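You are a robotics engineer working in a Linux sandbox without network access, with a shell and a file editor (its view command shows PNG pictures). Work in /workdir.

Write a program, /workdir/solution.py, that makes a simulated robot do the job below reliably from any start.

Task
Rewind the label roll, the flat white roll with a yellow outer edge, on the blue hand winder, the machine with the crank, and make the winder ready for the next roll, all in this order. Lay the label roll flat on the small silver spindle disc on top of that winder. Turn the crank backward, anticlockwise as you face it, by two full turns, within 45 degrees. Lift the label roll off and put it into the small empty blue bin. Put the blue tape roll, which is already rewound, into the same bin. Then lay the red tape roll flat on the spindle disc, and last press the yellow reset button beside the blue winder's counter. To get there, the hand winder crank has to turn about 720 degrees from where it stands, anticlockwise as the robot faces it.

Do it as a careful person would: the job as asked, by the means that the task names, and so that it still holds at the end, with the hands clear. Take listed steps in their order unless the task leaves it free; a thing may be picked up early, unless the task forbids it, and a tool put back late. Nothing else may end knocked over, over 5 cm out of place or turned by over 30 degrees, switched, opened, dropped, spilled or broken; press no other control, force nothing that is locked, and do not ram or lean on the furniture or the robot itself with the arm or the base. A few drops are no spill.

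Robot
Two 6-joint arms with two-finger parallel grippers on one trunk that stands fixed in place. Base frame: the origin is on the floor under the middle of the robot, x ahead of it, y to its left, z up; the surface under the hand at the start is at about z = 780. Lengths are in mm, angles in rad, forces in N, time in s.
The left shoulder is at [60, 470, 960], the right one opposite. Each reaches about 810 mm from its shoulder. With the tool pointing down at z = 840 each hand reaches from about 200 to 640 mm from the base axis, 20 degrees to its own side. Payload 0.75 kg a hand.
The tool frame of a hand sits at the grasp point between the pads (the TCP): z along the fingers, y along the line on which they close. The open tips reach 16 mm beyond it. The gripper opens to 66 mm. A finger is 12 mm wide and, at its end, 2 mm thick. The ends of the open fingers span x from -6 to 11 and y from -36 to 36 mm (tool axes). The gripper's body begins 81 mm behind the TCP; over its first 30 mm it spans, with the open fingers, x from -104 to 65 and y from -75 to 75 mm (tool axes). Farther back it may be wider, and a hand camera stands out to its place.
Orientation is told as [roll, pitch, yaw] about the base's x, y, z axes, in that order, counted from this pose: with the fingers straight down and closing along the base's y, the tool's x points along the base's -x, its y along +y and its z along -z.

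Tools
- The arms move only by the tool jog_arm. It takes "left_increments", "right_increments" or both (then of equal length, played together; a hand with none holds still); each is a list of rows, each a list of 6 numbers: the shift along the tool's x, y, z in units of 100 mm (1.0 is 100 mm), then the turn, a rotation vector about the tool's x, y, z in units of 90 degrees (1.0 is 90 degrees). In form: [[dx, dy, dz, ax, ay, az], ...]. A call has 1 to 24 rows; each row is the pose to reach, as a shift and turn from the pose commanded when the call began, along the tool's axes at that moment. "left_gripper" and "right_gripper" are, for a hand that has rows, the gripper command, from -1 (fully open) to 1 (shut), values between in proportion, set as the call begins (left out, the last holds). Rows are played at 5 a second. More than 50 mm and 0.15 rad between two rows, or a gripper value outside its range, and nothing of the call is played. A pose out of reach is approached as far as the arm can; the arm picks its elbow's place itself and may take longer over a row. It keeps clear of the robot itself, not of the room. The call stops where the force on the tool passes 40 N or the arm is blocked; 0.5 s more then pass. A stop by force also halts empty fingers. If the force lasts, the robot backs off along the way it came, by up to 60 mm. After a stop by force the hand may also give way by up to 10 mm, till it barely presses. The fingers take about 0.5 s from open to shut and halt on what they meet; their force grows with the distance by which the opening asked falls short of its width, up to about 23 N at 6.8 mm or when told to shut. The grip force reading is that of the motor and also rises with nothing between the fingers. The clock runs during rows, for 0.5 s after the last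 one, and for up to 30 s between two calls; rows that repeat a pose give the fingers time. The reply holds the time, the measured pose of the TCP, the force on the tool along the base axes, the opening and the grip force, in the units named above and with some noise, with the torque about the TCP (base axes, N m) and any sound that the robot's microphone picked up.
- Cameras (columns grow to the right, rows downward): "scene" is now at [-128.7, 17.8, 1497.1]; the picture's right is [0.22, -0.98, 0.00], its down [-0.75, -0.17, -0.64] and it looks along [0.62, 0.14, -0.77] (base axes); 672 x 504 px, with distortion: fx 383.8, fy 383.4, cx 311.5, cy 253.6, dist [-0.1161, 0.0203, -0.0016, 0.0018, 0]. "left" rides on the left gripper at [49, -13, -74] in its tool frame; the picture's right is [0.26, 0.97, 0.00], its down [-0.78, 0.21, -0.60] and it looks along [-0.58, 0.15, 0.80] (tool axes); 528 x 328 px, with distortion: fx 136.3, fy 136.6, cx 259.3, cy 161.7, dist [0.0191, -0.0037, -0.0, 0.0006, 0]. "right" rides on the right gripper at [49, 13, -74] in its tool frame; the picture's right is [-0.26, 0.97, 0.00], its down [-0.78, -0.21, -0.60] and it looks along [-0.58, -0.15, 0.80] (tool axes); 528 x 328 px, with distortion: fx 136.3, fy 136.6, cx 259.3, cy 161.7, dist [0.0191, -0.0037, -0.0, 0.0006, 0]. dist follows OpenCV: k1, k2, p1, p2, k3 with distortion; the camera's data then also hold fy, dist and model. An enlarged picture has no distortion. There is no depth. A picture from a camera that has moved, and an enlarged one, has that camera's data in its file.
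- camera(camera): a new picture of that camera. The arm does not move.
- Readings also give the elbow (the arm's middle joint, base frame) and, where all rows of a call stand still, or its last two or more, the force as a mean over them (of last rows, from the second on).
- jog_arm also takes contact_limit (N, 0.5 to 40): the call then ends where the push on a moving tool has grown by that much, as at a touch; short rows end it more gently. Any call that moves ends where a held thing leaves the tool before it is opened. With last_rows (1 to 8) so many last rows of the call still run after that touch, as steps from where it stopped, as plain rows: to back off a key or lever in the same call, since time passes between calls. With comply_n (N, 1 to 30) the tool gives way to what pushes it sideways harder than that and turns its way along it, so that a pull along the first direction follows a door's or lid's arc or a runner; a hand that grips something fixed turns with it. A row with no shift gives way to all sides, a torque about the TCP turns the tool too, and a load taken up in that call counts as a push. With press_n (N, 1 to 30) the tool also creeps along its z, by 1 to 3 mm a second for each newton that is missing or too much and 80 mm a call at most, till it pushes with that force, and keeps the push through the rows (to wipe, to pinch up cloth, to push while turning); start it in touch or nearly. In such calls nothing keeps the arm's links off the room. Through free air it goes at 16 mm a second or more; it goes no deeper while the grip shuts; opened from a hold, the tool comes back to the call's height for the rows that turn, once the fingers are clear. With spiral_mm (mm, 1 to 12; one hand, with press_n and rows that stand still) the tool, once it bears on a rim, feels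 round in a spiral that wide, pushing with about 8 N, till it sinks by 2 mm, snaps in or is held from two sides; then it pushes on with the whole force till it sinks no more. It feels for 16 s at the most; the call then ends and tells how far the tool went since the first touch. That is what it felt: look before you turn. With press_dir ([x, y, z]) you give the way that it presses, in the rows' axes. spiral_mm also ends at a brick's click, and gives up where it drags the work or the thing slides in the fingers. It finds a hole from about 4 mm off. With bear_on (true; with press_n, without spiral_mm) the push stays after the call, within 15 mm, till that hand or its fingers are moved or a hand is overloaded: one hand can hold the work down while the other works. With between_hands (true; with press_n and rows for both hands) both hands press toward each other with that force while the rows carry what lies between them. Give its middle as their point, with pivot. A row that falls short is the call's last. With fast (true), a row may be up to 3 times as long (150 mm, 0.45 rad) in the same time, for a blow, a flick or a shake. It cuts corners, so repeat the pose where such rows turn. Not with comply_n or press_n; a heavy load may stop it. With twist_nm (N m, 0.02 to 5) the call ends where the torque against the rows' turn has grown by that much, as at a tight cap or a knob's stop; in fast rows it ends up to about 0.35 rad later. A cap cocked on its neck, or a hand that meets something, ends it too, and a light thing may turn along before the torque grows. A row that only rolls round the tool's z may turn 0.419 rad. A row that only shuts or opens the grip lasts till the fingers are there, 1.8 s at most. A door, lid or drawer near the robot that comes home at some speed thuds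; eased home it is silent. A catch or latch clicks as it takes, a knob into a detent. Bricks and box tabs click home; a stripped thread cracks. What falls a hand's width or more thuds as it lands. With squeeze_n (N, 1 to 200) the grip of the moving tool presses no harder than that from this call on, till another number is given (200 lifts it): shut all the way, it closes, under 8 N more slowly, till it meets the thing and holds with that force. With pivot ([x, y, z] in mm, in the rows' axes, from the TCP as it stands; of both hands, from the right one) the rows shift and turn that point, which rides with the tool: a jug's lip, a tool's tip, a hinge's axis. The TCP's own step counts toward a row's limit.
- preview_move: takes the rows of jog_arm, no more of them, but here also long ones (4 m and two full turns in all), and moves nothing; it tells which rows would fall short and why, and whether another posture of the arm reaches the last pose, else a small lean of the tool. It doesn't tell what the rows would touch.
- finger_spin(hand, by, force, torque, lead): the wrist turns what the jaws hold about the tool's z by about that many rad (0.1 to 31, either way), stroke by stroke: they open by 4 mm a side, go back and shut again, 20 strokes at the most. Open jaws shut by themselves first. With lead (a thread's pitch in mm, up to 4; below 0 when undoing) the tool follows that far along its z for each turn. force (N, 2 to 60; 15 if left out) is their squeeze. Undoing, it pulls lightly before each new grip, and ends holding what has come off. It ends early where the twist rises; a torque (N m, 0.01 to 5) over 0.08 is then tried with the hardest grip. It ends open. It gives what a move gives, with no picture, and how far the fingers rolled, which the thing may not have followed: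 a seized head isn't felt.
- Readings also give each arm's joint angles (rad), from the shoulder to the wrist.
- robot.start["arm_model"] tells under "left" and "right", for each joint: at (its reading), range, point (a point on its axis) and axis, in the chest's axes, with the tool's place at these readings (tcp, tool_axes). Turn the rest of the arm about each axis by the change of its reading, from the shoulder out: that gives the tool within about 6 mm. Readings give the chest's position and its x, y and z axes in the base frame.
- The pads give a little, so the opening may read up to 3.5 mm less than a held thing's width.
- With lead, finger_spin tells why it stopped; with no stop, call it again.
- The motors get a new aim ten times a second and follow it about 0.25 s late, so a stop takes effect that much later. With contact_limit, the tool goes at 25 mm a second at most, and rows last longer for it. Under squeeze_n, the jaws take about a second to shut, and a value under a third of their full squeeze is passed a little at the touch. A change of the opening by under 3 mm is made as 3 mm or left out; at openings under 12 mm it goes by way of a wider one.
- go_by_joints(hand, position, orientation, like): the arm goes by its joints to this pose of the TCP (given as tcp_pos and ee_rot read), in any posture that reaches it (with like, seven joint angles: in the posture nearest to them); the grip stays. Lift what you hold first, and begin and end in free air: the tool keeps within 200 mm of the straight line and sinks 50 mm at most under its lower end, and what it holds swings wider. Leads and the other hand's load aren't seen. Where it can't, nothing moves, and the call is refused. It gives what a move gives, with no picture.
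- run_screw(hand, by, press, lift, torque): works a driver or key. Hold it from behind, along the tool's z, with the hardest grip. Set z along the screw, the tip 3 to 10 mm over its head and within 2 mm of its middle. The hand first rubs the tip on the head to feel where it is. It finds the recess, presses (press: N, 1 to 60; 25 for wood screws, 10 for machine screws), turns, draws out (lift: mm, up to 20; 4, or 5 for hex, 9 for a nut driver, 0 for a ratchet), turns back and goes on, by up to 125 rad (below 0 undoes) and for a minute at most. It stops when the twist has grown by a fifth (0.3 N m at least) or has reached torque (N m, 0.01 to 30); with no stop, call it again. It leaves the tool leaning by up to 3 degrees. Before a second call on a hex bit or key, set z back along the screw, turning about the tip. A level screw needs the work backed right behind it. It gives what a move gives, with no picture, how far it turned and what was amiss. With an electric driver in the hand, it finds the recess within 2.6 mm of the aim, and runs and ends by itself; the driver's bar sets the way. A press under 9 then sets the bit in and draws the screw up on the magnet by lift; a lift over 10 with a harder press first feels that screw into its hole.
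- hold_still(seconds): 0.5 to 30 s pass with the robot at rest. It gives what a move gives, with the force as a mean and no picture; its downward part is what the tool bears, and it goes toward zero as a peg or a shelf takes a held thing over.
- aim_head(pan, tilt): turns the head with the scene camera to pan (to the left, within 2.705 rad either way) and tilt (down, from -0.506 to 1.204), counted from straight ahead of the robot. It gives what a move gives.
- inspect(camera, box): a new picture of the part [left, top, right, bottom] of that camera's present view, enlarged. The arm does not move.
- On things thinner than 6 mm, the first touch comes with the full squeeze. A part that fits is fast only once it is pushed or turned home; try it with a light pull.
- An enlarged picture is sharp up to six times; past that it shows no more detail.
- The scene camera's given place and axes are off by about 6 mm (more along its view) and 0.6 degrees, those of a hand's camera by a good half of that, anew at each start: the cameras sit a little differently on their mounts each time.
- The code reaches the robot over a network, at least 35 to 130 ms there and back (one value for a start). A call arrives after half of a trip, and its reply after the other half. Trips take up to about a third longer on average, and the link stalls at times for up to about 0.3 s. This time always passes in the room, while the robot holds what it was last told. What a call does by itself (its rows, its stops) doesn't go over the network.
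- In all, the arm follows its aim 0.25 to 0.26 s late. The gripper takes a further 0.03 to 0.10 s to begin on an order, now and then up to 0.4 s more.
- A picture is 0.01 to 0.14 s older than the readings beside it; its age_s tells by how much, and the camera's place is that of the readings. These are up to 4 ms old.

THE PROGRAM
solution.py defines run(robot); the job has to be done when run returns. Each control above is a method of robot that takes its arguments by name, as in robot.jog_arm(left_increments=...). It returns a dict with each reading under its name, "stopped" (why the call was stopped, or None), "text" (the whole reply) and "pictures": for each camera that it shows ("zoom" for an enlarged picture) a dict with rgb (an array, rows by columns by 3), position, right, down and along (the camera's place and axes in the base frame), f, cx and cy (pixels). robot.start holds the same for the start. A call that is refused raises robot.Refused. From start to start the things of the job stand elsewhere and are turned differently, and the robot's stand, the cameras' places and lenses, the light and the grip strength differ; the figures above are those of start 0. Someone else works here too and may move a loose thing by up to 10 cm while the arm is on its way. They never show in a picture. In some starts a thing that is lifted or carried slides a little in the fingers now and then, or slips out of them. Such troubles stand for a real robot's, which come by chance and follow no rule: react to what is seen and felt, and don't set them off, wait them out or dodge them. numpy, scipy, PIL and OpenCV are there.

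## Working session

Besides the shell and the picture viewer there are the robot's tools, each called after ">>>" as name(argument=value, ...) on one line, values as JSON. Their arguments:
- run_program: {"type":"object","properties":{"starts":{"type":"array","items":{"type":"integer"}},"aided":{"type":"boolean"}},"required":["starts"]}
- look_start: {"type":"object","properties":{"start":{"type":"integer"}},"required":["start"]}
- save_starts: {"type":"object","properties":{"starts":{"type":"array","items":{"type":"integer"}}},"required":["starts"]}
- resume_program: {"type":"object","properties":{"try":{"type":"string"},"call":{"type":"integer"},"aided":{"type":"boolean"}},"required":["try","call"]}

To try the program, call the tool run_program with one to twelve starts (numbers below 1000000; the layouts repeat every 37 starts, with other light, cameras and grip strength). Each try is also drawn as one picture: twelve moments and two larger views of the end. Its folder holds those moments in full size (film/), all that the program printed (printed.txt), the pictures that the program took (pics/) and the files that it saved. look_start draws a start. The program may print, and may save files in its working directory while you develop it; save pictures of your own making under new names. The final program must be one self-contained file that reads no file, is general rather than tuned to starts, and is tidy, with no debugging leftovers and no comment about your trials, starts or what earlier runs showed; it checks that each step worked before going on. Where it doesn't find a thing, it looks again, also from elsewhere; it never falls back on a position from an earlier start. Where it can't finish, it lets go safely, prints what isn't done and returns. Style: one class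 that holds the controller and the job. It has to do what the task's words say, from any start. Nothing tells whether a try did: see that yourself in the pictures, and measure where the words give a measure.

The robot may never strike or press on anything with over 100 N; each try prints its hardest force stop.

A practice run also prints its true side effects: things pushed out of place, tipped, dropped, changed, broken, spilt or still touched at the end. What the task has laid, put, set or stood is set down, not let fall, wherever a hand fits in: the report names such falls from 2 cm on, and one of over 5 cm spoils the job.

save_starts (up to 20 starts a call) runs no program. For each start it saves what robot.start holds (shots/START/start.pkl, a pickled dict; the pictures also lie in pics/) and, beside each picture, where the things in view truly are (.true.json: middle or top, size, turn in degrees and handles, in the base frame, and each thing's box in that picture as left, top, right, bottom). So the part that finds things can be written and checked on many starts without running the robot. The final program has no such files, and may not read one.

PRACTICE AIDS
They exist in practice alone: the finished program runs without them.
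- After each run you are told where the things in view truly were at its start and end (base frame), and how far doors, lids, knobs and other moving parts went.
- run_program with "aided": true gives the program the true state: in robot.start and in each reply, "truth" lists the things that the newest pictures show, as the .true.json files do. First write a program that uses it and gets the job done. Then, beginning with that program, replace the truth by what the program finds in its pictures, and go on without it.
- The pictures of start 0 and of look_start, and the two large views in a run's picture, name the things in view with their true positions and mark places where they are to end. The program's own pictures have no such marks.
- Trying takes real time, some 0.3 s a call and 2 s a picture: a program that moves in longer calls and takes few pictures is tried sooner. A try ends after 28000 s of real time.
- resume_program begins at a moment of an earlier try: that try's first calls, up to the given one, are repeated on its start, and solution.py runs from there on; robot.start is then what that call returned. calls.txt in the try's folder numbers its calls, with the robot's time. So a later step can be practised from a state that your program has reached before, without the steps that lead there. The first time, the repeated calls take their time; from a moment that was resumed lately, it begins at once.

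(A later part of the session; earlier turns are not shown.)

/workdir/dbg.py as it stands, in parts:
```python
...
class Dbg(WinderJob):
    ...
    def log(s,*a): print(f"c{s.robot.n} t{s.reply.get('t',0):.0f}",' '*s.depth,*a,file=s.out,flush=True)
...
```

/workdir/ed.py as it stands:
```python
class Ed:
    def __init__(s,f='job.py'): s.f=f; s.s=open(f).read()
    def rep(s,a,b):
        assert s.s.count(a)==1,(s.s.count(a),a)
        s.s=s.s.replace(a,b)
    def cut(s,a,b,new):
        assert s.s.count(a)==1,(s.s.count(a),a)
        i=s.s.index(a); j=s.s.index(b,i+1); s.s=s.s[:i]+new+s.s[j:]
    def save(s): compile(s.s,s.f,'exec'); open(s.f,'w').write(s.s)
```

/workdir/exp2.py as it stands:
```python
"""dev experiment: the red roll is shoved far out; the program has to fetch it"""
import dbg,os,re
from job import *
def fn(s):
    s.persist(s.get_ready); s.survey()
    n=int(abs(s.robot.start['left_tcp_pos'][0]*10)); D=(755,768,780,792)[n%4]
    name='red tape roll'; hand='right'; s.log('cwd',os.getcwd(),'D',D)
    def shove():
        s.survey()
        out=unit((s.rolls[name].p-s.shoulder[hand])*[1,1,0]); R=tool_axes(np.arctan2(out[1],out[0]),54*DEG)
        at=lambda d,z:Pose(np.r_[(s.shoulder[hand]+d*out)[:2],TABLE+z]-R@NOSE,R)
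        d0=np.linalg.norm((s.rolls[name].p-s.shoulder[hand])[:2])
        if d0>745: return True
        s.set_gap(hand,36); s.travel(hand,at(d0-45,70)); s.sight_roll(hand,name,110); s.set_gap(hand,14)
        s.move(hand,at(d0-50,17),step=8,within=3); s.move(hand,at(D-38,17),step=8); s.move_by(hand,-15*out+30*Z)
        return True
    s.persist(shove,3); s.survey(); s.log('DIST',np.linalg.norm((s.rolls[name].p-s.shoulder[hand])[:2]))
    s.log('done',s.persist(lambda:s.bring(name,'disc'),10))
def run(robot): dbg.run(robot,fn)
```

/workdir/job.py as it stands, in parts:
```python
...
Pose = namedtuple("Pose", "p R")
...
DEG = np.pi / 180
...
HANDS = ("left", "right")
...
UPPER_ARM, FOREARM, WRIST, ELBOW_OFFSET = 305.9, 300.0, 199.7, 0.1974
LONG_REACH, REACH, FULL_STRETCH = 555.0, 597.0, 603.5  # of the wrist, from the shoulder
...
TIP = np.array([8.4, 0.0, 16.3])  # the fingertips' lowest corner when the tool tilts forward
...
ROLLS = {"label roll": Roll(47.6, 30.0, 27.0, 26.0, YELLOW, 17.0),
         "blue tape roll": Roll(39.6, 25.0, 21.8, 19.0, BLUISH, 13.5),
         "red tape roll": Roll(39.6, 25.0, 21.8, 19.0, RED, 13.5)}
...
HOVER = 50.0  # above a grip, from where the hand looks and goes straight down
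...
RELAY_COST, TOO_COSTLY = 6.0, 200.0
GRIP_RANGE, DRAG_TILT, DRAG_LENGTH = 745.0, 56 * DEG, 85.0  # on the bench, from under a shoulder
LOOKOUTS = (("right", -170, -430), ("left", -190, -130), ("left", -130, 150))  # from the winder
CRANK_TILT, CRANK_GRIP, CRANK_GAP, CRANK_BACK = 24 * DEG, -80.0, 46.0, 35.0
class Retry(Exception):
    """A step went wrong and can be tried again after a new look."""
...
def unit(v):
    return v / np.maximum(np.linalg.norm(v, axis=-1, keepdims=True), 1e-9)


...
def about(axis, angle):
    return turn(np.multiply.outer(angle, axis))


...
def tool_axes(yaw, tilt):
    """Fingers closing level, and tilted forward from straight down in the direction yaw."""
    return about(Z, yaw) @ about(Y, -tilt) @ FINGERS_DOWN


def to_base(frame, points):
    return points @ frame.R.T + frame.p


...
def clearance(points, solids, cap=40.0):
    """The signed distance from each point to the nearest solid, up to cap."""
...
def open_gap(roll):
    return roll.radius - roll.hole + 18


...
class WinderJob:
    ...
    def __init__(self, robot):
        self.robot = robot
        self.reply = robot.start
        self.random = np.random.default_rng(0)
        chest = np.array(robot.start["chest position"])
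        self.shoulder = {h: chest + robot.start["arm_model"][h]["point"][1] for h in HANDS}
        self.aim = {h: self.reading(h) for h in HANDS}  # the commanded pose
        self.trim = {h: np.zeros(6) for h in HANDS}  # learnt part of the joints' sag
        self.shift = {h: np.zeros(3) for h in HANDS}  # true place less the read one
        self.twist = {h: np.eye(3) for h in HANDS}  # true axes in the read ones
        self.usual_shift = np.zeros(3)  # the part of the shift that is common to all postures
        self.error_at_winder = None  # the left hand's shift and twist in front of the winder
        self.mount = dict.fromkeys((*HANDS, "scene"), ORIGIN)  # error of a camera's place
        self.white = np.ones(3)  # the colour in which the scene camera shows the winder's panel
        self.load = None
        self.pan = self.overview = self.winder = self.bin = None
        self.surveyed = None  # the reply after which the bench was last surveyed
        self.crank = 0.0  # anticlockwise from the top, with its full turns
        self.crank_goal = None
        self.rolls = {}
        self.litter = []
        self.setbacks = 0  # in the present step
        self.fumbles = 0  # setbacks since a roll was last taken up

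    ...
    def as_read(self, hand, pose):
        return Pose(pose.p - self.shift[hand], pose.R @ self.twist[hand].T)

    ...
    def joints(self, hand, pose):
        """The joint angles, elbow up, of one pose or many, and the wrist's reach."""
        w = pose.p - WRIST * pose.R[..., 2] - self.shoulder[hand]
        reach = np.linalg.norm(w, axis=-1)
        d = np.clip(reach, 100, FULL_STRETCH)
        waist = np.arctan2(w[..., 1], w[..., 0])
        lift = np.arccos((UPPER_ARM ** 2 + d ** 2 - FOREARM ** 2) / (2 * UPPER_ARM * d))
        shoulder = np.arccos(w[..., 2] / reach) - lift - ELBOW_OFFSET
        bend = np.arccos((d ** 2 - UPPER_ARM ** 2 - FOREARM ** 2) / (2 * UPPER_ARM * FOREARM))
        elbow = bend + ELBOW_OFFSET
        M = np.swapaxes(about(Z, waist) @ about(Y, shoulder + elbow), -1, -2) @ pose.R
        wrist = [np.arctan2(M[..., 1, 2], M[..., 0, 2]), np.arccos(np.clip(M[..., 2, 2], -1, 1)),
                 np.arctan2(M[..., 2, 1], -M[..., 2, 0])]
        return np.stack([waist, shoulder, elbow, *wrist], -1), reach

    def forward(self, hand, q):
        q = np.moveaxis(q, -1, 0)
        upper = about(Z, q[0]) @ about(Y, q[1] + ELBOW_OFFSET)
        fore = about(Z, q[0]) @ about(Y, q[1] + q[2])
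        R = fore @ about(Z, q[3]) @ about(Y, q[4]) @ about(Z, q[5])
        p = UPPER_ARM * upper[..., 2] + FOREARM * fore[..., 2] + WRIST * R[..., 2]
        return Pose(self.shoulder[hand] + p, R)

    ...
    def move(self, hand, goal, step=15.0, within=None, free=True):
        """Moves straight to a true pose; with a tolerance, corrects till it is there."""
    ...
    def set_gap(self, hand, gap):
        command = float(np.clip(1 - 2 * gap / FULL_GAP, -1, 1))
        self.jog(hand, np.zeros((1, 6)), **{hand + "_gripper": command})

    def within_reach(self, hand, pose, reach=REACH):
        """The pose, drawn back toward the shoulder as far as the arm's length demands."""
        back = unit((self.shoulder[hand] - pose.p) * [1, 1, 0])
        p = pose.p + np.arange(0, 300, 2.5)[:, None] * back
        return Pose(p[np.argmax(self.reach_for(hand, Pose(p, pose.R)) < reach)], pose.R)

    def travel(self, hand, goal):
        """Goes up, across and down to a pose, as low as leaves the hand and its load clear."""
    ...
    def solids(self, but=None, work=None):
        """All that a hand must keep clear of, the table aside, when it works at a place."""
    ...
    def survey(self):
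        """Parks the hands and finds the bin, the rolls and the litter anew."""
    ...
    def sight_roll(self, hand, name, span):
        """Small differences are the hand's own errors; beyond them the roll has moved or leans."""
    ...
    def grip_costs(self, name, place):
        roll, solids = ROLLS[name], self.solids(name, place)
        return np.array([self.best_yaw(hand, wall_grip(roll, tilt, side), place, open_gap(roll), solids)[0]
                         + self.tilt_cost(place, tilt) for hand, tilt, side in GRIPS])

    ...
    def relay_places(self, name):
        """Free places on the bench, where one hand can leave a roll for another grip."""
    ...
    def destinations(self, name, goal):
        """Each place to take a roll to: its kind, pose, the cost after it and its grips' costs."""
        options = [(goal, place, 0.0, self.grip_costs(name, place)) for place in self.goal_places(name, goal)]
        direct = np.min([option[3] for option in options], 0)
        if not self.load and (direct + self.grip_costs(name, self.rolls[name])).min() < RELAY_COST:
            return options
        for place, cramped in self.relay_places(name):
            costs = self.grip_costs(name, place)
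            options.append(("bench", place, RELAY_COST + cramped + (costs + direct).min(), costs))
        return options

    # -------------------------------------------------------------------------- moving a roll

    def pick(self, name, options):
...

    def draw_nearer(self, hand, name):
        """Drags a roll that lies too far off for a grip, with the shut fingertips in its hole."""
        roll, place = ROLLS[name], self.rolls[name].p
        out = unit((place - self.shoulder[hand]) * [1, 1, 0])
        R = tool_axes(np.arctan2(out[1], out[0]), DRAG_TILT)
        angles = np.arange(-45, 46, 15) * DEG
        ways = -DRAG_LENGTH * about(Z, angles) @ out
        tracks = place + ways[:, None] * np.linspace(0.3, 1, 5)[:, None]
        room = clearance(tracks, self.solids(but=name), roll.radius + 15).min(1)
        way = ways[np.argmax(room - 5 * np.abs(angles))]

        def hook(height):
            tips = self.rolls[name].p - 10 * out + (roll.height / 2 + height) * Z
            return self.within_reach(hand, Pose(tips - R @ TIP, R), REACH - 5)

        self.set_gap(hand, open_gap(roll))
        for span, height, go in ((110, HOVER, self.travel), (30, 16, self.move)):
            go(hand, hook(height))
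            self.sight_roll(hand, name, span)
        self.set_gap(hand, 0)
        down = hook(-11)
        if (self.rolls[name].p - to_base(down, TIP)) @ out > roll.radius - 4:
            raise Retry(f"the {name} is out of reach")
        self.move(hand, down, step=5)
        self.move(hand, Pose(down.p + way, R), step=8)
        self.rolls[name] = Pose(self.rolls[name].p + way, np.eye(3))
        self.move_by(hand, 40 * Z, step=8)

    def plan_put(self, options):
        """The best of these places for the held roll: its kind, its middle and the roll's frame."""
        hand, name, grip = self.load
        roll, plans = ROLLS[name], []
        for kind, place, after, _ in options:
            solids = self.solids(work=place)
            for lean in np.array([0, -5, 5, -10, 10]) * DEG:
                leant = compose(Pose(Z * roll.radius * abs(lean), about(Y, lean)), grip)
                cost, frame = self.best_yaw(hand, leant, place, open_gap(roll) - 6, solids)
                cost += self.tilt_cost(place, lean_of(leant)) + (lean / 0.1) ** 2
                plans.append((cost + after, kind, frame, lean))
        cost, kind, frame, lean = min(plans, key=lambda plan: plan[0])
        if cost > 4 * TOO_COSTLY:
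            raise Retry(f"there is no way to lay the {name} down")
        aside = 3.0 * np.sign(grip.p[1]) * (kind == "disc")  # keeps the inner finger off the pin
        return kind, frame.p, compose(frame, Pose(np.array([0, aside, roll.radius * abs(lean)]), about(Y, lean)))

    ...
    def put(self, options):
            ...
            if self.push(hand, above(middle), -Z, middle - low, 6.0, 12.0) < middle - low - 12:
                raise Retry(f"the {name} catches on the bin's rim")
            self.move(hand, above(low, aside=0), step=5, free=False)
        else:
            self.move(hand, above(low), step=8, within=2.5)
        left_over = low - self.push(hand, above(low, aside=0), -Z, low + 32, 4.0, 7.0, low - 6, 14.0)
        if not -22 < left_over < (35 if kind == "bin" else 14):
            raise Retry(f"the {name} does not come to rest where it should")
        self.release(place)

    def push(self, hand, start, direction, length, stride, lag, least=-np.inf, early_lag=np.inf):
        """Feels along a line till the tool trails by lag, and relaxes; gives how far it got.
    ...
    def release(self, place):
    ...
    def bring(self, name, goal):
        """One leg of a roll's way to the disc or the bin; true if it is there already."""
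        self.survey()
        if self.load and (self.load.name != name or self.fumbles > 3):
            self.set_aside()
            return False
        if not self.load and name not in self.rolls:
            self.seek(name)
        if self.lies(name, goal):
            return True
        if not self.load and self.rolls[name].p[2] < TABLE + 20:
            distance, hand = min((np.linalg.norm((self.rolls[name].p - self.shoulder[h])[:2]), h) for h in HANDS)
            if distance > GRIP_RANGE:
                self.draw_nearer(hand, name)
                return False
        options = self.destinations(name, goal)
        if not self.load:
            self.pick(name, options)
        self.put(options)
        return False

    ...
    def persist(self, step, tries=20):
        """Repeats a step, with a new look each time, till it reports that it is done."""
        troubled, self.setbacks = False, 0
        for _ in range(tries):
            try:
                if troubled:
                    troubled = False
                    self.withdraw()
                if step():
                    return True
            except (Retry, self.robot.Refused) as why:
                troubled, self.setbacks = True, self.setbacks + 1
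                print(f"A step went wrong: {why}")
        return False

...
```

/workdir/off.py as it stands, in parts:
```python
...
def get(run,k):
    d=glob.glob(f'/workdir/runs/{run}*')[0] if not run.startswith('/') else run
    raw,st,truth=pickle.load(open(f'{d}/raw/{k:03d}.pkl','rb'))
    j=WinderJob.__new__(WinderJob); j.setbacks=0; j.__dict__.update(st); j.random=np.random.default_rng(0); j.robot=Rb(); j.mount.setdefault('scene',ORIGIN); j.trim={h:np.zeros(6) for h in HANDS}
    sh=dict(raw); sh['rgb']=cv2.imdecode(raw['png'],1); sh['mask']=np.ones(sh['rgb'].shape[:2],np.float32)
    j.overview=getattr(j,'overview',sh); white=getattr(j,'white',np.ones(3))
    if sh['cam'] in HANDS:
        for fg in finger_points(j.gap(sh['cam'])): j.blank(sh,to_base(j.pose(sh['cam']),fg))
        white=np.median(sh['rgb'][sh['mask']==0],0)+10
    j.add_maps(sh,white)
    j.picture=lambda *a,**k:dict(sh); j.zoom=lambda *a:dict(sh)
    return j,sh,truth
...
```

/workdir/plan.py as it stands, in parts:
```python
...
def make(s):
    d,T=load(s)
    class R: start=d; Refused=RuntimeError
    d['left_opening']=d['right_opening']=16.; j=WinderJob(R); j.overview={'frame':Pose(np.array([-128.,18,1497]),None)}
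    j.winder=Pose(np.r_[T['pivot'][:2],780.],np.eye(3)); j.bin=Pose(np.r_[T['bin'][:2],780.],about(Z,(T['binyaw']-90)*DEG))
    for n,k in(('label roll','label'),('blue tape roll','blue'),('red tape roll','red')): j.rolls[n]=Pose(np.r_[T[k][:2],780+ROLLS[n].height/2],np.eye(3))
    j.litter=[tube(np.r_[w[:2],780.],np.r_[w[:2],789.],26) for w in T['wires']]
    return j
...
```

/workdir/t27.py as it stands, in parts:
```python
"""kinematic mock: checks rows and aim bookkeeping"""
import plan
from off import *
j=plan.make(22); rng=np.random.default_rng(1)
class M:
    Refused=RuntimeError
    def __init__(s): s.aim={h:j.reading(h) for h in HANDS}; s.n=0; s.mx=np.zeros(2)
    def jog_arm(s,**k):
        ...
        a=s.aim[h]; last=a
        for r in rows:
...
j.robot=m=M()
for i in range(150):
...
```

```bash
cd /workdir && python3 - <<'E'
from ed import Ed
e=Ed('job.py')
e.rep('''        wrist = [np.arctan2(M[..., 1, 2], M[..., 0, 2]), np.arccos(np.clip(M[..., 2, 2], -1, 1)),
                 np.arctan2(M[..., 2, 1], -M[..., 2, 0])]
''','''        way = np.where(M[..., 0, 2] < -0.45 * np.abs(M[..., 1, 2]), -1, 1)  # that the wrist bends
        wrist = [np.arctan2(way * M[..., 1, 2], way * M[..., 0, 2]),
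                 way * np.arccos(np.clip(M[..., 2, 2], -1, 1)),
                 np.arctan2(way * M[..., 2, 1], -way * M[..., 2, 0])]
''')
e.cut('''    def draw_nearer(self, hand, name):''','''    def plan_put(self, options):''','''    def draw_nearer(self, hand, name):
        """Drags a roll that lies too far off for a grip, with the shut fingertips in its hole."""
        roll, place = ROLLS[name], self.rolls[name].p
        out = unit((place - self.shoulder[hand]) * [1, 1, 0])
        angles = np.arange(-45, 46, 15) * DEG
        ways = -DRAG_LENGTH * about(Z, angles) @ out
        tracks = place + ways[:, None] * np.linspace(0.3, 1, 5)[:, None]
        room = clearance(tracks, self.solids(but=name), roll.radius + 15).min(1)
        way = ways[np.argmax(room - 5 * np.abs(angles))]

        def hook(height, tilt=DRAG_TILTS[0]):
            R = tool_axes(np.arctan2(out[1], out[0]), tilt)
            tips = self.rolls[name].p - 10 * out + (roll.height / 2 + height) * Z
            return self.within_reach(hand, Pose(tips - R @ TIP, R), REACH - 5)

        self.set_gap(hand, open_gap(roll))
        self.travel(hand, hook(HOVER))
        self.sight_roll(hand, name, 110)
        self.move(hand, hook(16))
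        self.sight_roll(hand, name, 30)
        if (self.rolls[name].p - to_base(hook(-11), TIP)) @ out > roll.radius - 4:
            raise Retry(f"the {name} is out of reach")
        self.set_gap(hand, 0)
        self.move(hand, hook(-11), step=5)
        self.rolls[name] = Pose(self.rolls[name].p + way, np.eye(3))
        self.move(hand, hook(-9, DRAG_TILTS[1]), step=8)
        self.move(hand, hook(HOVER, DRAG_TILTS[1]), step=8)

''')
e.rep('''GRIP_RANGE, DRAG_TILT, DRAG_LENGTH = 745.0, 56 * DEG, 85.0  # on the bench, from under a shoulder
''','''GRIP_RANGE = 735.0  # on the bench, from under a shoulder
DRAG_LENGTH, DRAG_TILTS = 85.0, (56 * DEG, 44 * DEG)
''')
e.rep('''            distance, hand = min((np.linalg.norm((self.rolls[name].p - self.shoulder[h])[:2]), h) for h in HANDS)
            if distance > GRIP_RANGE:
                self.draw_nearer(hand, name)
                return False
''','''            ranges = {hand: np.hypot(*(self.as_read(hand, self.rolls[name]).p - self.shoulder[hand])[:2])
                      for hand in HANDS}
            if min(ranges.values()) > GRIP_RANGE:
                self.draw_nearer(min(ranges, key=ranges.get), name)
                return False
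''')
e.rep('''        if not self.load and (direct + self.grip_costs(name, self.rolls[name])).min() < RELAY_COST:
            return options
        for place, cramped in self.relay_places(name):
            costs = self.grip_costs(name, place)
            options.append(("bench", place, RELAY_COST + cramped + (costs + direct).min(), costs))
        return options
''','''        if not self.load and (direct + self.grip_costs(name, self.rolls[name])).min() < RELAY_COST:
            return options
        relay = RELAY_COST * (1 + self.relays ** 2)
        for place, cramped in self.relay_places(name):
            if self.load or np.linalg.norm(place.p - self.rolls[name].p) > 30:
                costs = self.grip_costs(name, place)
                options.append(("bench", place, relay + cramped + (costs + direct).min(), costs))
        return options
''')
e.rep('''        self.release(place)

''','''        self.relays += kind == "bench"
        self.release(place)

''')
e.rep('''        self.setbacks = 0  # in the present step
''','''        self.setbacks = self.relays = 0  # in the present step
''')
e.rep('''        troubled, self.setbacks = False, 0
''','''        troubled, self.setbacks, self.relays = False, 0, 0
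''')
e.save()
e=Ed('exp2.py')
e.rep("s.persist(shove,3); s.survey();","s.persist(shove,3); s.persist(lambda:s.survey() or True,4);")
e.rep("D=(755,768,780,792)[n%4]","D=(750,765,780,795)[(n+1)%4]")
e.rep("s.log('done',s.persist(lambda:s.bring(name,'disc'),10))","s.log('done',s.persist(lambda:s.bring(name,'disc'),10))")
e.save()
E
sed -i 's/j.setbacks=0;/j.setbacks=j.relays=j.fumbles=0;/' off.py
python3 t27.py | tail -3; python3 - <<'E'
from off import *
from plan import make
j=make(4); rng=np.random.default_rng(0)
q=np.c_[rng.uniform(-1,1,5000),rng.uniform(0,1,5000),rng.uniform(.6,2,5000),rng.uniform(-3,3,5000),rng.uniform(-1.5,1.5,5000),rng.uniform(-3,3,5000)]
P=j.forward('right',q); q2,_=j.joints('right',P); P2=j.forward('right',q2)
ok=np.hypot(*(P.p-WRIST*P.R[...,2]-j.shoulder['right'])[:,:2].T)>50
print(np.abs(P2.p-P.p)[ok].max(),np.abs(P2.R-P.R)[ok].max(),np.abs(q2[:,3]).max())
E
(time python3 plan.py) 2>&1 | grep -E "WORST|real"
```

```text
150 [34.88  0.13] 3.3306690738754696e-15 [-0. -0.  0.] [-2.16  0.31  0.93]
1.348325895378366e-10 6.751266212745577e-13 1.9934049953733652
real	0m46.564s
```

```bash
cd /workdir && cp job.py v/job_019.py && cat > solution.py <<'E'
import sys,os
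sys.path.insert(0,'/workdir')
if int(os.getcwd().split('start')[-1])<37:
    from exp2 import run
else:
    from dbg import run
E
```

```text
(no output)
```

>>> run_program(starts=[4,23,29,52,53,65,83,90], aided=true)

```text
start 4: the program ran to its end; ended at 203 s after 119 calls; force stops 0; side effects: none; picture: runs/019_start4/film.png
truly, at the start (base frame, mm): tag roll middle [325.0, 120.0, 793.0], turned -171.0 degrees; hand winder spindle top [690.0, 390.0, 944.0], turned -90.0 degrees; hand winder crank middle [539.0, 390.0, 900.0], turned to -0.0 degrees (shut 0.0, open 360.0); wound bin middle [354.0, -65.0, 815.0], turned -180.0 degrees; tape roll middle [544.0, 76.0, 789.0], turned 57.0 degrees; tape roll middle [624.0, -53.0, 789.0], turned 84.0 degrees; hand winder reset button middle [566.0, 165.0, 860.0], slid to -0.0 (shut 0.0, open 6.0); wire offcut middle [349.0, 260.0, 784.0], turned -1.0 degrees; wire offcut middle [303.0, 395.0, 784.0], turned 58.0 degrees; wire offcut middle [434.0, 157.0, 784.0], turned -111.0 degrees; slot liner former power switch middle [564.0, -410.0, 842.0], turned to 0.0 degrees (shut 0.0, open 90.0); hand winder spindle middle [690.0, 390.0, 939.0], turned to -0.0 degrees (shut 0.0, open 360.0); slot liner former guard middle [688.0, -455.0, 978.0], turned to -0.0 degrees (shut 0.0, open 95.0)
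truly, at the end (base frame, mm): tag roll middle [325.0, 120.0, 793.0], turned -171.0 degrees; hand winder spindle top [690.0, 390.0, 944.0], turned -91.0 degrees; hand winder crank middle [539.0, 390.0, 900.0], turned to -0.2 degrees (shut 0.0, open 360.0); wound bin middle [354.0, -65.0, 815.0], turned -180.0 degrees; tape roll middle [544.0, 76.0, 789.0], turned 57.0 degrees; tape roll middle [690.0, 393.0, 953.0], turned 177.0 degrees; hand winder reset button middle [566.0, 165.0, 860.0], slid to -0.0 (shut 0.0, open 6.0); wire offcut middle [303.0, 395.0, 784.0], turned 58.0 degrees; slot liner former power switch middle [564.0, -410.0, 842.0], turned to 0.0 degrees (shut 0.0, open 90.0); wire offcut middle [349.0, 260.0, 784.0], turned -1.0 degrees; bobbin middle [386.0, 795.0, 800.0], turned 180.0 degrees; slot liner former guard middle [688.0, -455.0, 978.0], turned to -0.0 degrees (shut 0.0, open 95.0); slot liner former creasing roller middle [710.0, -450.0, 950.0], turned to 0.0 degrees (shut 0.0, open 360.0); hand winder spindle middle [690.0, 390.0, 939.0], turned to -1.3 degrees (shut 0.0, open 360.0); slot lining bench first drawer middle [467.0, -590.0, 627.0], slid to 0.0 (shut 0.0, open 340.0); bobbin middle [378.0, 880.0, 800.0], turned -154.0 degrees
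truly, parts that move: hand winder crank turns from 0 (shut) to 360 (open) degrees: -0 at the start, -0.2 to -0 on the way, -0.2 at the end; hand winder reset button slides from 0 (shut) to 6 (open) mm: -0 at the start, -0 to -0 on the way, -0 at the end; slot liner former power switch turns from 0 (shut) to 90 (open) degrees: 0 at the start, 0 to 0 on the way, 0 at the end; hand winder spindle turns from 0 (shut) to 360 (open) degrees: -0 at the start, -1.3 to -0 on the way, -1.3 at the end; slot liner former guard turns from 0 (shut) to 95 (open) degrees: -0 at the start, -0 to -0 on the way, -0 at the end; coil winder start button slides from 0 (shut) to 6 (open) mm: -0 at the start, -0 to -0 on the way, -0 at the end; coil winder reset button slides from 0 (shut) to 6 (open) mm: -0 at the start, -0 to -0 on the way, -0 at the end; hand winder spindle turns from 0 (shut) to 360 (open) degrees: -0 at the start, -0 to -0 on the way, -0 at the end
A step went wrong: the right arm falls short of its way
A step went wrong: the right arm falls short of its way
A step went wrong: the right arm falls short of its way
A step went wrong: the right arm falls short of its way
A step went wrong: the right arm falls short of its way

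start 23: the program ran to its end; ended at 187 s after 113 calls; force stops 0; side effects: none; picture: runs/019_start23/film.png
truly, at the start (base frame, mm): tag roll middle [347.0, 89.0, 793.0], turned 5.0 degrees; hand winder spindle top [690.0, 340.0, 944.0], turned -90.0 degrees; hand winder crank middle [539.0, 340.0, 900.0], turned to -0.0 degrees (shut 0.0, open 360.0); wound bin middle [393.0, -100.0, 815.0], turned 160.0 degrees; tape roll middle [552.0, 10.0, 789.0], turned 180.0 degrees; tape roll middle [661.0, -99.0, 789.0], turned -67.0 degrees; hand winder reset button middle [566.0, 115.0, 860.0], slid to -0.0 (shut 0.0, open 6.0); slot liner former power switch middle [564.0, -460.0, 842.0], turned to 0.0 degrees (shut 0.0, open 90.0); wire offcut middle [417.0, 210.0, 784.0], turned -1.0 degrees; wire offcut middle [371.0, 345.0, 784.0], turned 58.0 degrees; slot liner former guard middle [688.0, -505.0, 978.0], turned to -0.0 degrees (shut 0.0, open 95.0)
truly, at the end (base frame, mm): tag roll middle [347.0, 89.0, 793.0], turned 5.0 degrees; hand winder spindle top [690.0, 340.0, 944.0], turned -88.0 degrees; hand winder crank middle [539.0, 340.0, 900.0], turned to 0.4 degrees (shut 0.0, open 360.0); wound bin middle [393.0, -100.0, 815.0], turned 160.0 degrees; tape roll middle [552.0, 10.0, 789.0], turned 180.0 degrees; tape roll middle [691.0, 344.0, 953.0], turned -19.0 degrees; hand winder reset button middle [566.0, 115.0, 860.0], slid to -0.0 (shut 0.0, open 6.0); wire offcut middle [371.0, 345.0, 784.0], turned 58.0 degrees; slot liner former power switch middle [564.0, -460.0, 842.0], turned to 0.0 degrees (shut 0.0, open 90.0); bobbin middle [386.0, 745.0, 800.0], turned 180.0 degrees; slot liner former start button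 middle [566.0, -750.0, 848.0], slid to -0.0 (shut 0.0, open 6.0); slot liner former guard middle [688.0, -505.0, 978.0], turned to -0.0 degrees (shut 0.0, open 95.0); wire offcut middle [417.0, 210.0, 784.0], turned -1.0 degrees; bobbin middle [378.0, 830.0, 800.0], turned -154.0 degrees; slot liner former creasing roller middle [710.0, -500.0, 950.0], turned to 0.0 degrees (shut 0.0, open 360.0); slot lining bench first drawer middle [467.0, -640.0, 627.0], slid to 0.0 (shut 0.0, open 340.0)
truly, parts that move: hand winder crank turns from 0 (shut) to 360 (open) degrees: -0 at the start, -0 to 0.4 on the way, 0.4 at the end; hand winder reset button slides from 0 (shut) to 6 (open) mm: -0 at the start, -0 to -0 on the way, -0 at the end; slot liner former power switch turns from 0 (shut) to 90 (open) degrees: 0 at the start, 0 to 0 on the way, 0 at the end; slot liner former guard turns from 0 (shut) to 95 (open) degrees: -0 at the start, -0 to -0 on the way, -0 at the end; coil winder start button slides from 0 (shut) to 6 (open) mm: -0 at the start, -0 to -0 on the way, -0 at the end; coil winder reset button slides from 0 (shut) to 6 (open) mm: -0 at the start, -0 to -0 on the way, -0 at the end; hand winder spindle turns from 0 (shut) to 360 (open) degrees: -0 at the start, -0 to 2.2 on the way, 2.2 at the end; hand winder spindle turns from 0 (shut) to 360 (open) degrees: -0 at the start, -0 to -0 on the way, -0 at the end

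start 29: the program ran to its end; ended at 192 s after 114 calls; force stops 0; side effects: none; picture: runs/019_start29/film.png
truly, at the start (base frame, mm): tag roll middle [312.0, 48.0, 793.0], turned 91.0 degrees; hand winder spindle top [690.0, 340.0, 944.0], turned -90.0 degrees; hand winder crank middle [539.0, 340.0, 900.0], turned to -0.0 degrees (shut 0.0, open 360.0); wound bin middle [374.0, -115.0, 815.0], turned -180.0 degrees; tape roll middle [520.0, -97.0, 789.0], turned 83.0 degrees; tape roll middle [673.0, -115.0, 789.0], turned 111.0 degrees; hand winder reset button middle [566.0, 115.0, 860.0], slid to -0.0 (shut 0.0, open 6.0); wire offcut middle [369.0, 210.0, 784.0], turned -1.0 degrees; wire offcut middle [323.0, 345.0, 784.0], turned 58.0 degrees; wire offcut middle [454.0, 107.0, 784.0], turned -111.0 degrees; slot liner former power switch middle [564.0, -460.0, 842.0], turned to 0.0 degrees (shut 0.0, open 90.0); slot liner former guard middle [688.0, -505.0, 978.0], turned to -0.0 degrees (shut 0.0, open 95.0)
truly, at the end (base frame, mm): tag roll middle [312.0, 48.0, 793.0], turned 91.0 degrees; hand winder spindle top [690.0, 340.0, 944.0], turned -90.0 degrees; hand winder crank middle [539.0, 340.0, 900.0], turned to 0.0 degrees (shut 0.0, open 360.0); wound bin middle [374.0, -115.0, 815.0], turned -180.0 degrees; tape roll middle [520.0, -97.0, 789.0], turned 83.0 degrees; tape roll middle [689.0, 341.0, 953.0], turned 158.0 degrees; hand winder reset button middle [566.0, 115.0, 860.0], slid to -0.0 (shut 0.0, open 6.0); wire offcut middle [323.0, 345.0, 784.0], turned 58.0 degrees; slot liner former power switch middle [564.0, -460.0, 842.0], turned to 0.0 degrees (shut 0.0, open 90.0); bobbin middle [386.0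, 745.0, 800.0], turned 180.0 degrees; wire offcut middle [369.0, 210.0, 784.0], turned -1.0 degrees; slot liner former guard middle [688.0, -505.0, 978.0], turned to -0.0 degrees (shut 0.0, open 95.0); slot liner former creasing roller middle [710.0, -500.0, 950.0], turned to 0.0 degrees (shut 0.0, open 360.0); bobbin middle [378.0, 830.0, 800.0], turned -154.0 degrees; hand winder spindle middle [690.0, 340.0, 939.0], turned to 0.1 degrees (shut 0.0, open 360.0); slot lining bench first drawer middle [467.0, -640.0, 627.0], slid to 0.0 (shut 0.0, open 340.0)
truly, parts that move: hand winder crank turns from 0 (shut) to 360 (open) degrees: -0 at the start, -0 to -0 on the way, 0 at the end; hand winder reset button slides from 0 (shut) to 6 (open) mm: -0 at the start, -0 to -0 on the way, -0 at the end; slot liner former power switch turns from 0 (shut) to 90 (open) degrees: 0 at the start, 0 to 0 on the way, 0 at the end; slot liner former guard turns from 0 (shut) to 95 (open) degrees: -0 at the start, -0 to -0 on the way, -0 at the end; coil winder start button slides from 0 (shut) to 6 (open) mm: -0 at the start, -0 to -0 on the way, -0 at the end; coil winder reset button slides from 0 (shut) to 6 (open) mm: -0 at the start, -0 to -0 on the way, -0 at the end; hand winder spindle turns from 0 (shut) to 360 (open) degrees: -0 at the start, -0 to 0.1 on the way, 0.1 at the end; hand winder spindle turns from 0 (shut) to 360 (open) degrees: -0 at the start, -0 to -0 on the way, -0 at the end

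start 52: the program ran to its end; ended at 517 s after 345 calls; force stops 0; side effects: none; picture: runs/019_start52/film.png
truly, at the start (base frame, mm): tag roll middle [323.0, 135.0, 793.0], turned 26.0 degrees; hand winder spindle top [690.0, 390.0, 944.0], turned -90.0 degrees; hand winder crank middle [539.0, 390.0, 900.0], turned to -0.0 degrees (shut 0.0, open 360.0); wound bin middle [343.0, -66.0, 815.0], turned 172.0 degrees; tape roll middle [529.0, 13.0, 789.0], turned -97.0 degrees; tape roll middle [635.0, -79.0, 789.0], turned 87.0 degrees; hand winder reset button middle [566.0, 165.0, 860.0], slid to -0.0 (shut 0.0, open 6.0); wire offcut middle [367.0, 260.0, 784.0], turned -1.0 degrees; wire offcut middle [321.0, 395.0, 784.0], turned 58.0 degrees; wire offcut middle [452.0, 157.0, 784.0], turned -111.0 degrees; slot liner former power switch middle [564.0, -410.0, 842.0], turned to 0.0 degrees (shut 0.0, open 90.0); slot liner former guard middle [688.0, -455.0, 978.0], turned to -0.0 degrees (shut 0.0, open 95.0); hand winder spindle middle [690.0, 390.0, 939.0], turned to -0.0 degrees (shut 0.0, open 360.0)
truly, at the end (base frame, mm): tag roll middle [326.0, -114.0, 797.0], turned 110.0 degrees; hand winder spindle top [690.0, 390.0, 944.0], turned -57.0 degrees; hand winder crank middle [539.0, 387.0, 900.0], turned to -714.5 degrees (shut 0.0, open 360.0); wound bin middle [343.0, -67.0, 815.0], turned 172.0 degrees; tape roll middle [328.0, -27.0, 793.0], turned -153.0 degrees; tape roll middle [689.0, 395.0, 953.0], turned 161.0 degrees; hand winder reset button middle [566.0, 165.0, 860.0], slid to -0.0 (shut 0.0, open 6.0); wire offcut middle [321.0, 395.0, 784.0], turned 58.0 degrees; slot liner former power switch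 middle [564.0, -410.0, 842.0], turned to 0.0 degrees (shut 0.0, open 90.0); wire offcut middle [367.0, 260.0, 784.0], turned -1.0 degrees; slot liner former guard middle [688.0, -455.0, 978.0], turned to -0.0 degrees (shut 0.0, open 95.0); coil winder start button middle [516.0, 760.0, 845.0], slid to -0.0 (shut 0.0, open 6.0); hand winder spindle middle [690.0, 390.0, 939.0], turned to -4287.2 degrees (shut 0.0, open 360.0); bobbin middle [386.0, 795.0, 800.0], turned 180.0 degrees; slot liner former creasing roller middle [710.0, -450.0, 950.0], turned to 0.0 degrees (shut 0.0, open 360.0); slot lining bench first drawer middle [467.0, -590.0, 627.0], slid to 0.0 (shut 0.0, open 340.0)
truly, parts that move: hand winder crank turns from 0 (shut) to 360 (open) degrees: -0 at the start, -714.5 to -0 on the way, -714.5 at the end; hand winder reset button slides from 0 (shut) to 6 (open) mm: -0 at the start, -0 to 6 on the way, -0 at the end; slot liner former power switch turns from 0 (shut) to 90 (open) degrees: 0 at the start, 0 to 0 on the way, 0 at the end; slot liner former guard turns from 0 (shut) to 95 (open) degrees: -0 at the start, -0 to -0 on the way, -0 at the end; hand winder spindle turns from 0 (shut) to 360 (open) degrees: -0 at the start, -4287.2 to -0 on the way, -4287.2 at the end; coil winder start button slides from 0 (shut) to 6 (open) mm: -0 at the start, -0 to -0 on the way, -0 at the end; coil winder reset button slides from 0 (shut) to 6 (open) mm: -0 at the start, -0 to -0 on the way, -0 at the end; slot liner former start button slides from 0 (shut) to 6 (open) mm: -0 at the start, -0 to -0 on the way, -0 at the end
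The job is done.

start 53: the program ran to its end; ended at 532 s after 356 calls; force stops 1, the hardest at 40 N; side effects: none; picture: runs/019_start53/film.png
truly, at the start (base frame, mm): tag roll middle [377.0, 125.0, 793.0], turned -22.0 degrees; hand winder spindle top [740.0, 390.0, 944.0], turned -90.0 degrees; hand winder crank middle [589.0, 390.0, 900.0], turned to -0.0 degrees (shut 0.0, open 360.0); wound bin middle [399.0, -86.0, 815.0], turned -93.0 degrees; tape roll middle [507.0, 56.0, 789.0], turned 98.0 degrees; tape roll middle [625.0, -69.0, 789.0], turned 110.0 degrees; hand winder reset button middle [616.0, 165.0, 860.0], slid to -0.0 (shut 0.0, open 6.0); wire offcut middle [390.0, 260.0, 784.0], turned -1.0 degrees; wire offcut middle [475.0, 157.0, 784.0], turned -111.0 degrees; wire offcut middle [344.0, 395.0, 784.0], turned 58.0 degrees; slot liner former power switch middle [614.0, -410.0, 842.0], turned to 0.0 degrees (shut 0.0, open 90.0)
truly, at the end (base frame, mm): tag roll middle [452.0, -69.0, 797.0], turned 120.0 degrees; hand winder spindle top [740.0, 390.0, 944.0], turned -58.0 degrees; hand winder crank middle [589.0, 387.0, 900.0], turned to -714.6 degrees (shut 0.0, open 360.0); wound bin middle [403.0, -76.0, 815.0], turned -91.0 degrees; tape roll middle [367.0, -57.0, 793.0], turned 139.0 degrees; tape roll middle [739.0, 394.0, 953.0], turned -147.0 degrees; hand winder reset button middle [616.0, 165.0, 860.0], slid to -0.0 (shut 0.0, open 6.0); wire offcut middle [344.0, 395.0, 784.0], turned 58.0 degrees; wire offcut middle [390.0, 260.0, 784.0], turned -1.0 degrees; slot liner former power switch middle [614.0, -410.0, 842.0], turned to 0.0 degrees (shut 0.0, open 90.0); bobbin middle [436.0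, 795.0, 800.0], turned 180.0 degrees; slot liner former start button middle [616.0, -700.0, 848.0], slid to -0.0 (shut 0.0, open 6.0); coil winder start button middle [566.0, 760.0, 845.0], slid to -0.0 (shut 0.0, open 6.0); slot liner former guard middle [738.0, -455.0, 978.0], turned to -0.0 degrees (shut 0.0, open 95.0); slot lining bench first drawer middle [517.0, -590.0, 627.0], slid to 0.0 (shut 0.0, open 340.0); wire offcut middle [475.0, 157.0, 784.0], turned -111.0 degrees
truly, parts that move: hand winder crank turns from 0 (shut) to 360 (open) degrees: -0 at the start, -714.7 to 0.9 on the way, -714.6 at the end; hand winder reset button slides from 0 (shut) to 6 (open) mm: -0 at the start, -0 to 6 on the way, -0 at the end; slot liner former power switch turns from 0 (shut) to 90 (open) degrees: 0 at the start, 0 to 0 on the way, 0 at the end; coil winder start button slides from 0 (shut) to 6 (open) mm: -0 at the start, -0 to -0 on the way, -0 at the end; hand winder spindle turns from 0 (shut) to 360 (open) degrees: -0 at the start, -4288.4 to 5.2 on the way, -4287.7 at the end; coil winder reset button slides from 0 (shut) to 6 (open) mm: -0 at the start, -0 to -0 on the way, -0 at the end; slot liner former start button slides from 0 (shut) to 6 (open) mm: -0 at the start, -0 to -0 on the way, -0 at the end; slot liner former guard turns from 0 (shut) to 95 (open) degrees: -0 at the start, -0 to -0 on the way, -0 at the end
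The job is done.

start 65: the program ran to its end; ended at 556 s after 374 calls; force stops 0; side effects: none; picture: runs/019_start65/film.png
truly, at the start (base frame, mm): tag roll middle [370.0, 84.0, 793.0], turned -180.0 degrees; hand winder spindle top [690.0, 340.0, 944.0], turned -90.0 degrees; hand winder crank middle [539.0, 340.0, 900.0], turned to -0.0 degrees (shut 0.0, open 360.0); wound bin middle [367.0, -100.0, 815.0], turned -12.0 degrees; tape roll middle [543.0, 17.0, 789.0], turned -118.0 degrees; tape roll middle [659.0, -108.0, 789.0], turned -93.0 degrees; hand winder reset button middle [566.0, 115.0, 860.0], slid to -0.0 (shut 0.0, open 6.0); wire offcut middle [395.0, 254.0, 784.0], turned -1.0 degrees; wire offcut middle [349.0, 389.0, 784.0], turned 58.0 degrees; wire offcut middle [480.0, 151.0, 784.0], turned -111.0 degrees; slot liner former power switch middle [564.0, -460.0, 842.0], turned to 0.0 degrees (shut 0.0, open 90.0); slot liner former guard middle [688.0, -505.0, 978.0], turned to -0.0 degrees (shut 0.0, open 95.0)
truly, at the end (base frame, mm): tag roll middle [390.0, -54.0, 797.0], turned -124.0 degrees; hand winder spindle top [690.0, 340.0, 944.0], turned -101.0 degrees; hand winder crank middle [539.0, 341.0, 900.0], turned to -721.8 degrees (shut 0.0, open 360.0); wound bin middle [368.0, -100.0, 815.0], turned -12.0 degrees; tape roll middle [340.0, -131.0, 793.0], turned -171.0 degrees; tape roll middle [695.0, 342.0, 953.0], turned -75.0 degrees; hand winder reset button middle [566.0, 115.0, 860.0], slid to -0.0 (shut 0.0, open 6.0); wire offcut middle [349.0, 389.0, 784.0], turned 58.0 degrees; slot liner former power switch middle [564.0, -460.0, 842.0], turned to 0.0 degrees (shut 0.0, open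 90.0); bobbin middle [386.0, 745.0, 800.0], turned 180.0 degrees; coil winder start button middle [516.0, 710.0, 845.0], slid to -0.0 (shut 0.0, open 6.0); wire offcut middle [395.0, 254.0, 784.0], turned -1.0 degrees; coil winder reset button middle [516.0, 780.0, 845.0], slid to -0.0 (shut 0.0, open 6.0); slot liner former guard middle [688.0, -505.0, 978.0], turned to -0.0 degrees (shut 0.0, open 95.0); bobbin middle [378.0, 830.0, 800.0], turned -154.0 degrees; slot liner former start button middle [566.0, -750.0, 848.0], slid to -0.0 (shut 0.0, open 6.0)
truly, parts that move: hand winder crank turns from 0 (shut) to 360 (open) degrees: -0 at the start, -721.8 to 0.5 on the way, -721.8 at the end; hand winder reset button slides from 0 (shut) to 6 (open) mm: -0 at the start, -0 to 6 on the way, -0 at the end; slot liner former power switch turns from 0 (shut) to 90 (open) degrees: 0 at the start, 0 to 0 on the way, 0 at the end; slot liner former guard turns from 0 (shut) to 95 (open) degrees: -0 at the start, -0 to -0 on the way, -0 at the end; coil winder start button slides from 0 (shut) to 6 (open) mm: -0 at the start, -0 to -0 on the way, -0 at the end; coil winder reset button slides from 0 (shut) to 6 (open) mm: -0 at the start, -0 to -0 on the way, -0 at the end; hand winder spindle turns from 0 (shut) to 360 (open) degrees: -0 at the start, -4330.8 to 2.7 on the way, -4330.7 at the end; hand winder spindle turns from 0 (shut) to 360 (open) degrees: -0 at the start, -0 to -0 on the way, -0 at the end
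A step went wrong: the red tape roll has been moved
The job is done.

start 83: the program ran to its end; ended at 610 s after 404 calls; force stops 2, the hardest at 40 N; side effects: none; picture: runs/019_start83/film.png
truly, at the start (base frame, mm): tag roll middle [422.0, 46.0, 793.0], turned 95.0 degrees; hand winder spindle top [740.0, 290.0, 944.0], turned -90.0 degrees; hand winder crank middle [589.0, 290.0, 900.0], turned to -0.0 degrees (shut 0.0, open 360.0); wound bin middle [409.0, -118.0, 815.0], turned -99.0 degrees; tape roll middle [582.0, -75.0, 789.0], turned 175.0 degrees; tape roll middle [681.0, -194.0, 789.0], turned -113.0 degrees; hand winder reset button middle [616.0, 65.0, 860.0], slid to -0.0 (shut 0.0, open 6.0); wire offcut middle [445.0, 188.0, 784.0], turned -1.0 degrees; wire offcut middle [399.0, 323.0, 784.0], turned 58.0 degrees
truly, at the end (base frame, mm): tag roll middle [456.0, -138.0, 797.0], turned -64.0 degrees; hand winder spindle top [740.0, 290.0, 944.0], turned -94.0 degrees; hand winder crank middle [589.0, 290.0, 900.0], turned to -720.6 degrees (shut 0.0, open 360.0); wound bin middle [409.0, -118.0, 815.0], turned -99.0 degrees; tape roll middle [382.0, -90.0, 793.0], turned 94.0 degrees; tape roll middle [741.0, 295.0, 953.0], turned -25.0 degrees; hand winder reset button middle [616.0, 65.0, 860.0], slid to -0.0 (shut 0.0, open 6.0); wire offcut middle [399.0, 323.0, 784.0], turned 58.0 degrees; bobbin middle [436.0, 695.0, 800.0], turned 180.0 degrees; slot liner former power switch middle [614.0, -510.0, 842.0], turned to 0.0 degrees (shut 0.0, open 90.0); bobbin middle [428.0, 780.0, 800.0], turned -154.0 degrees; wire offcut middle [445.0, 188.0, 784.0], turned -1.0 degrees; slot liner former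 guard middle [738.0, -555.0, 978.0], turned to -0.0 degrees (shut 0.0, open 95.0); slot liner former creasing roller middle [760.0, -550.0, 950.0], turned to 0.0 degrees (shut 0.0, open 360.0); bobbin middle [441.0, 865.0, 800.0], turned -143.0 degrees
truly, parts that move: hand winder crank turns from 0 (shut) to 360 (open) degrees: -0 at the start, -720.6 to 0.1 on the way, -720.6 at the end; hand winder reset button slides from 0 (shut) to 6 (open) mm: -0 at the start, -0 to 6 on the way, -0 at the end; coil winder start button slides from 0 (shut) to 6 (open) mm: -0 at the start, -0 to -0 on the way, -0 at the end; coil winder reset button slides from 0 (shut) to 6 (open) mm: -0 at the start, -0 to -0 on the way, -0 at the end; slot liner former power switch turns from 0 (shut) to 90 (open) degrees: 0 at the start, 0 to 0 on the way, 0 at the end; slot liner former guard turns from 0 (shut) to 95 (open) degrees: -0 at the start, -0 to -0 on the way, -0 at the end; hand winder spindle turns from 0 (shut) to 360 (open) degrees: -0 at the start, -4323.7 to 0.6 on the way, -4323.7 at the end; coil winding bench second drawer slides from 0 (shut) to 340 (open) mm: 0 at the start, 0 to 0 on the way, 0 at the end
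A step went wrong: stopped in row 1 (left hand): the force on the tool passed its limit at 40 N (the readings are from after the stop); the commanded pose is now the measured one
A step went wrong: stopped in row 6 (right hand): the held thing left the tool; the commanded pose is now the measured one
The job is done.

start 90: the program ran to its end; ended at 514 s after 347 calls; force stops 1, the hardest at 40 N; side effects: none; picture: runs/019_start90/film.png
truly, at the start (base frame, mm): tag roll middle [377.0, 125.0, 793.0], turned -22.0 degrees; hand winder spindle top [740.0, 390.0, 944.0], turned -90.0 degrees; hand winder crank middle [589.0, 390.0, 900.0], turned to -0.0 degrees (shut 0.0, open 360.0); wound bin middle [399.0, -86.0, 815.0], turned -93.0 degrees; tape roll middle [507.0, 56.0, 789.0], turned 98.0 degrees; tape roll middle [625.0, -69.0, 789.0], turned 110.0 degrees; hand winder reset button middle [616.0, 165.0, 860.0], slid to -0.0 (shut 0.0, open 6.0); wire offcut middle [390.0, 260.0, 784.0], turned -1.0 degrees; wire offcut middle [475.0, 157.0, 784.0], turned -111.0 degrees; wire offcut middle [344.0, 395.0, 784.0], turned 58.0 degrees; slot liner former power switch middle [614.0, -410.0, 842.0], turned to 0.0 degrees (shut 0.0, open 90.0)
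truly, at the end (base frame, mm): tag roll middle [448.0, -75.0, 797.0], turned 130.0 degrees; hand winder spindle top [740.0, 390.0, 944.0], turned -55.0 degrees; hand winder crank middle [589.0, 386.0, 900.0], turned to -714.2 degrees (shut 0.0, open 360.0); wound bin middle [399.0, -86.0, 815.0], turned -93.0 degrees; tape roll middle [363.0, -59.0, 793.0], turned 126.0 degrees; tape roll middle [740.0, 389.0, 953.0], turned 176.0 degrees; hand winder reset button middle [616.0, 165.0, 860.0], slid to -0.0 (shut 0.0, open 6.0); wire offcut middle [344.0, 395.0, 784.0], turned 58.0 degrees; wire offcut middle [390.0, 260.0, 784.0], turned -1.0 degrees; slot liner former power switch middle [614.0, -410.0, 842.0], turned to 0.0 degrees (shut 0.0, open 90.0); slot liner former start button middle [616.0, -700.0, 848.0], slid to -0.0 (shut 0.0, open 6.0); bobbin middle [436.0, 795.0, 800.0], turned 180.0 degrees; coil winder start button middle [566.0, 760.0, 845.0], slid to -0.0 (shut 0.0, open 6.0); slot liner former guard middle [738.0, -455.0, 978.0], turned to -0.0 degrees (shut 0.0, open 95.0); wire offcut middle [475.0, 157.0, 784.0], turned -111.0 degrees; slot lining bench first drawer middle [517.0, -590.0, 627.0], slid to 0.0 (shut 0.0, open 340.0)
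truly, parts that move: hand winder crank turns from 0 (shut) to 360 (open) degrees: -0 at the start, -714.2 to -0 on the way, -714.2 at the end; hand winder reset button slides from 0 (shut) to 6 (open) mm: -0 at the start, -0 to 6 on the way, -0 at the end; slot liner former power switch turns from 0 (shut) to 90 (open) degrees: 0 at the start, 0 to 0 on the way, 0 at the end; coil winder start button slides from 0 (shut) to 6 (open) mm: -0 at the start, -0 to -0 on the way, -0 at the end; hand winder spindle turns from 0 (shut) to 360 (open) degrees: -0 at the start, -4285.2 to -0 on the way, -4285.2 at the end; coil winder reset button slides from 0 (shut) to 6 (open) mm: -0 at the start, -0 to -0 on the way, -0 at the end; slot liner former start button slides from 0 (shut) to 6 (open) mm: -0 at the start, -0 to -0 on the way, -0 at the end; slot liner former guard turns from 0 (shut) to 95 (open) degrees: -0 at the start, -0 to -0 on the way, -0 at the end
The job is done.
```

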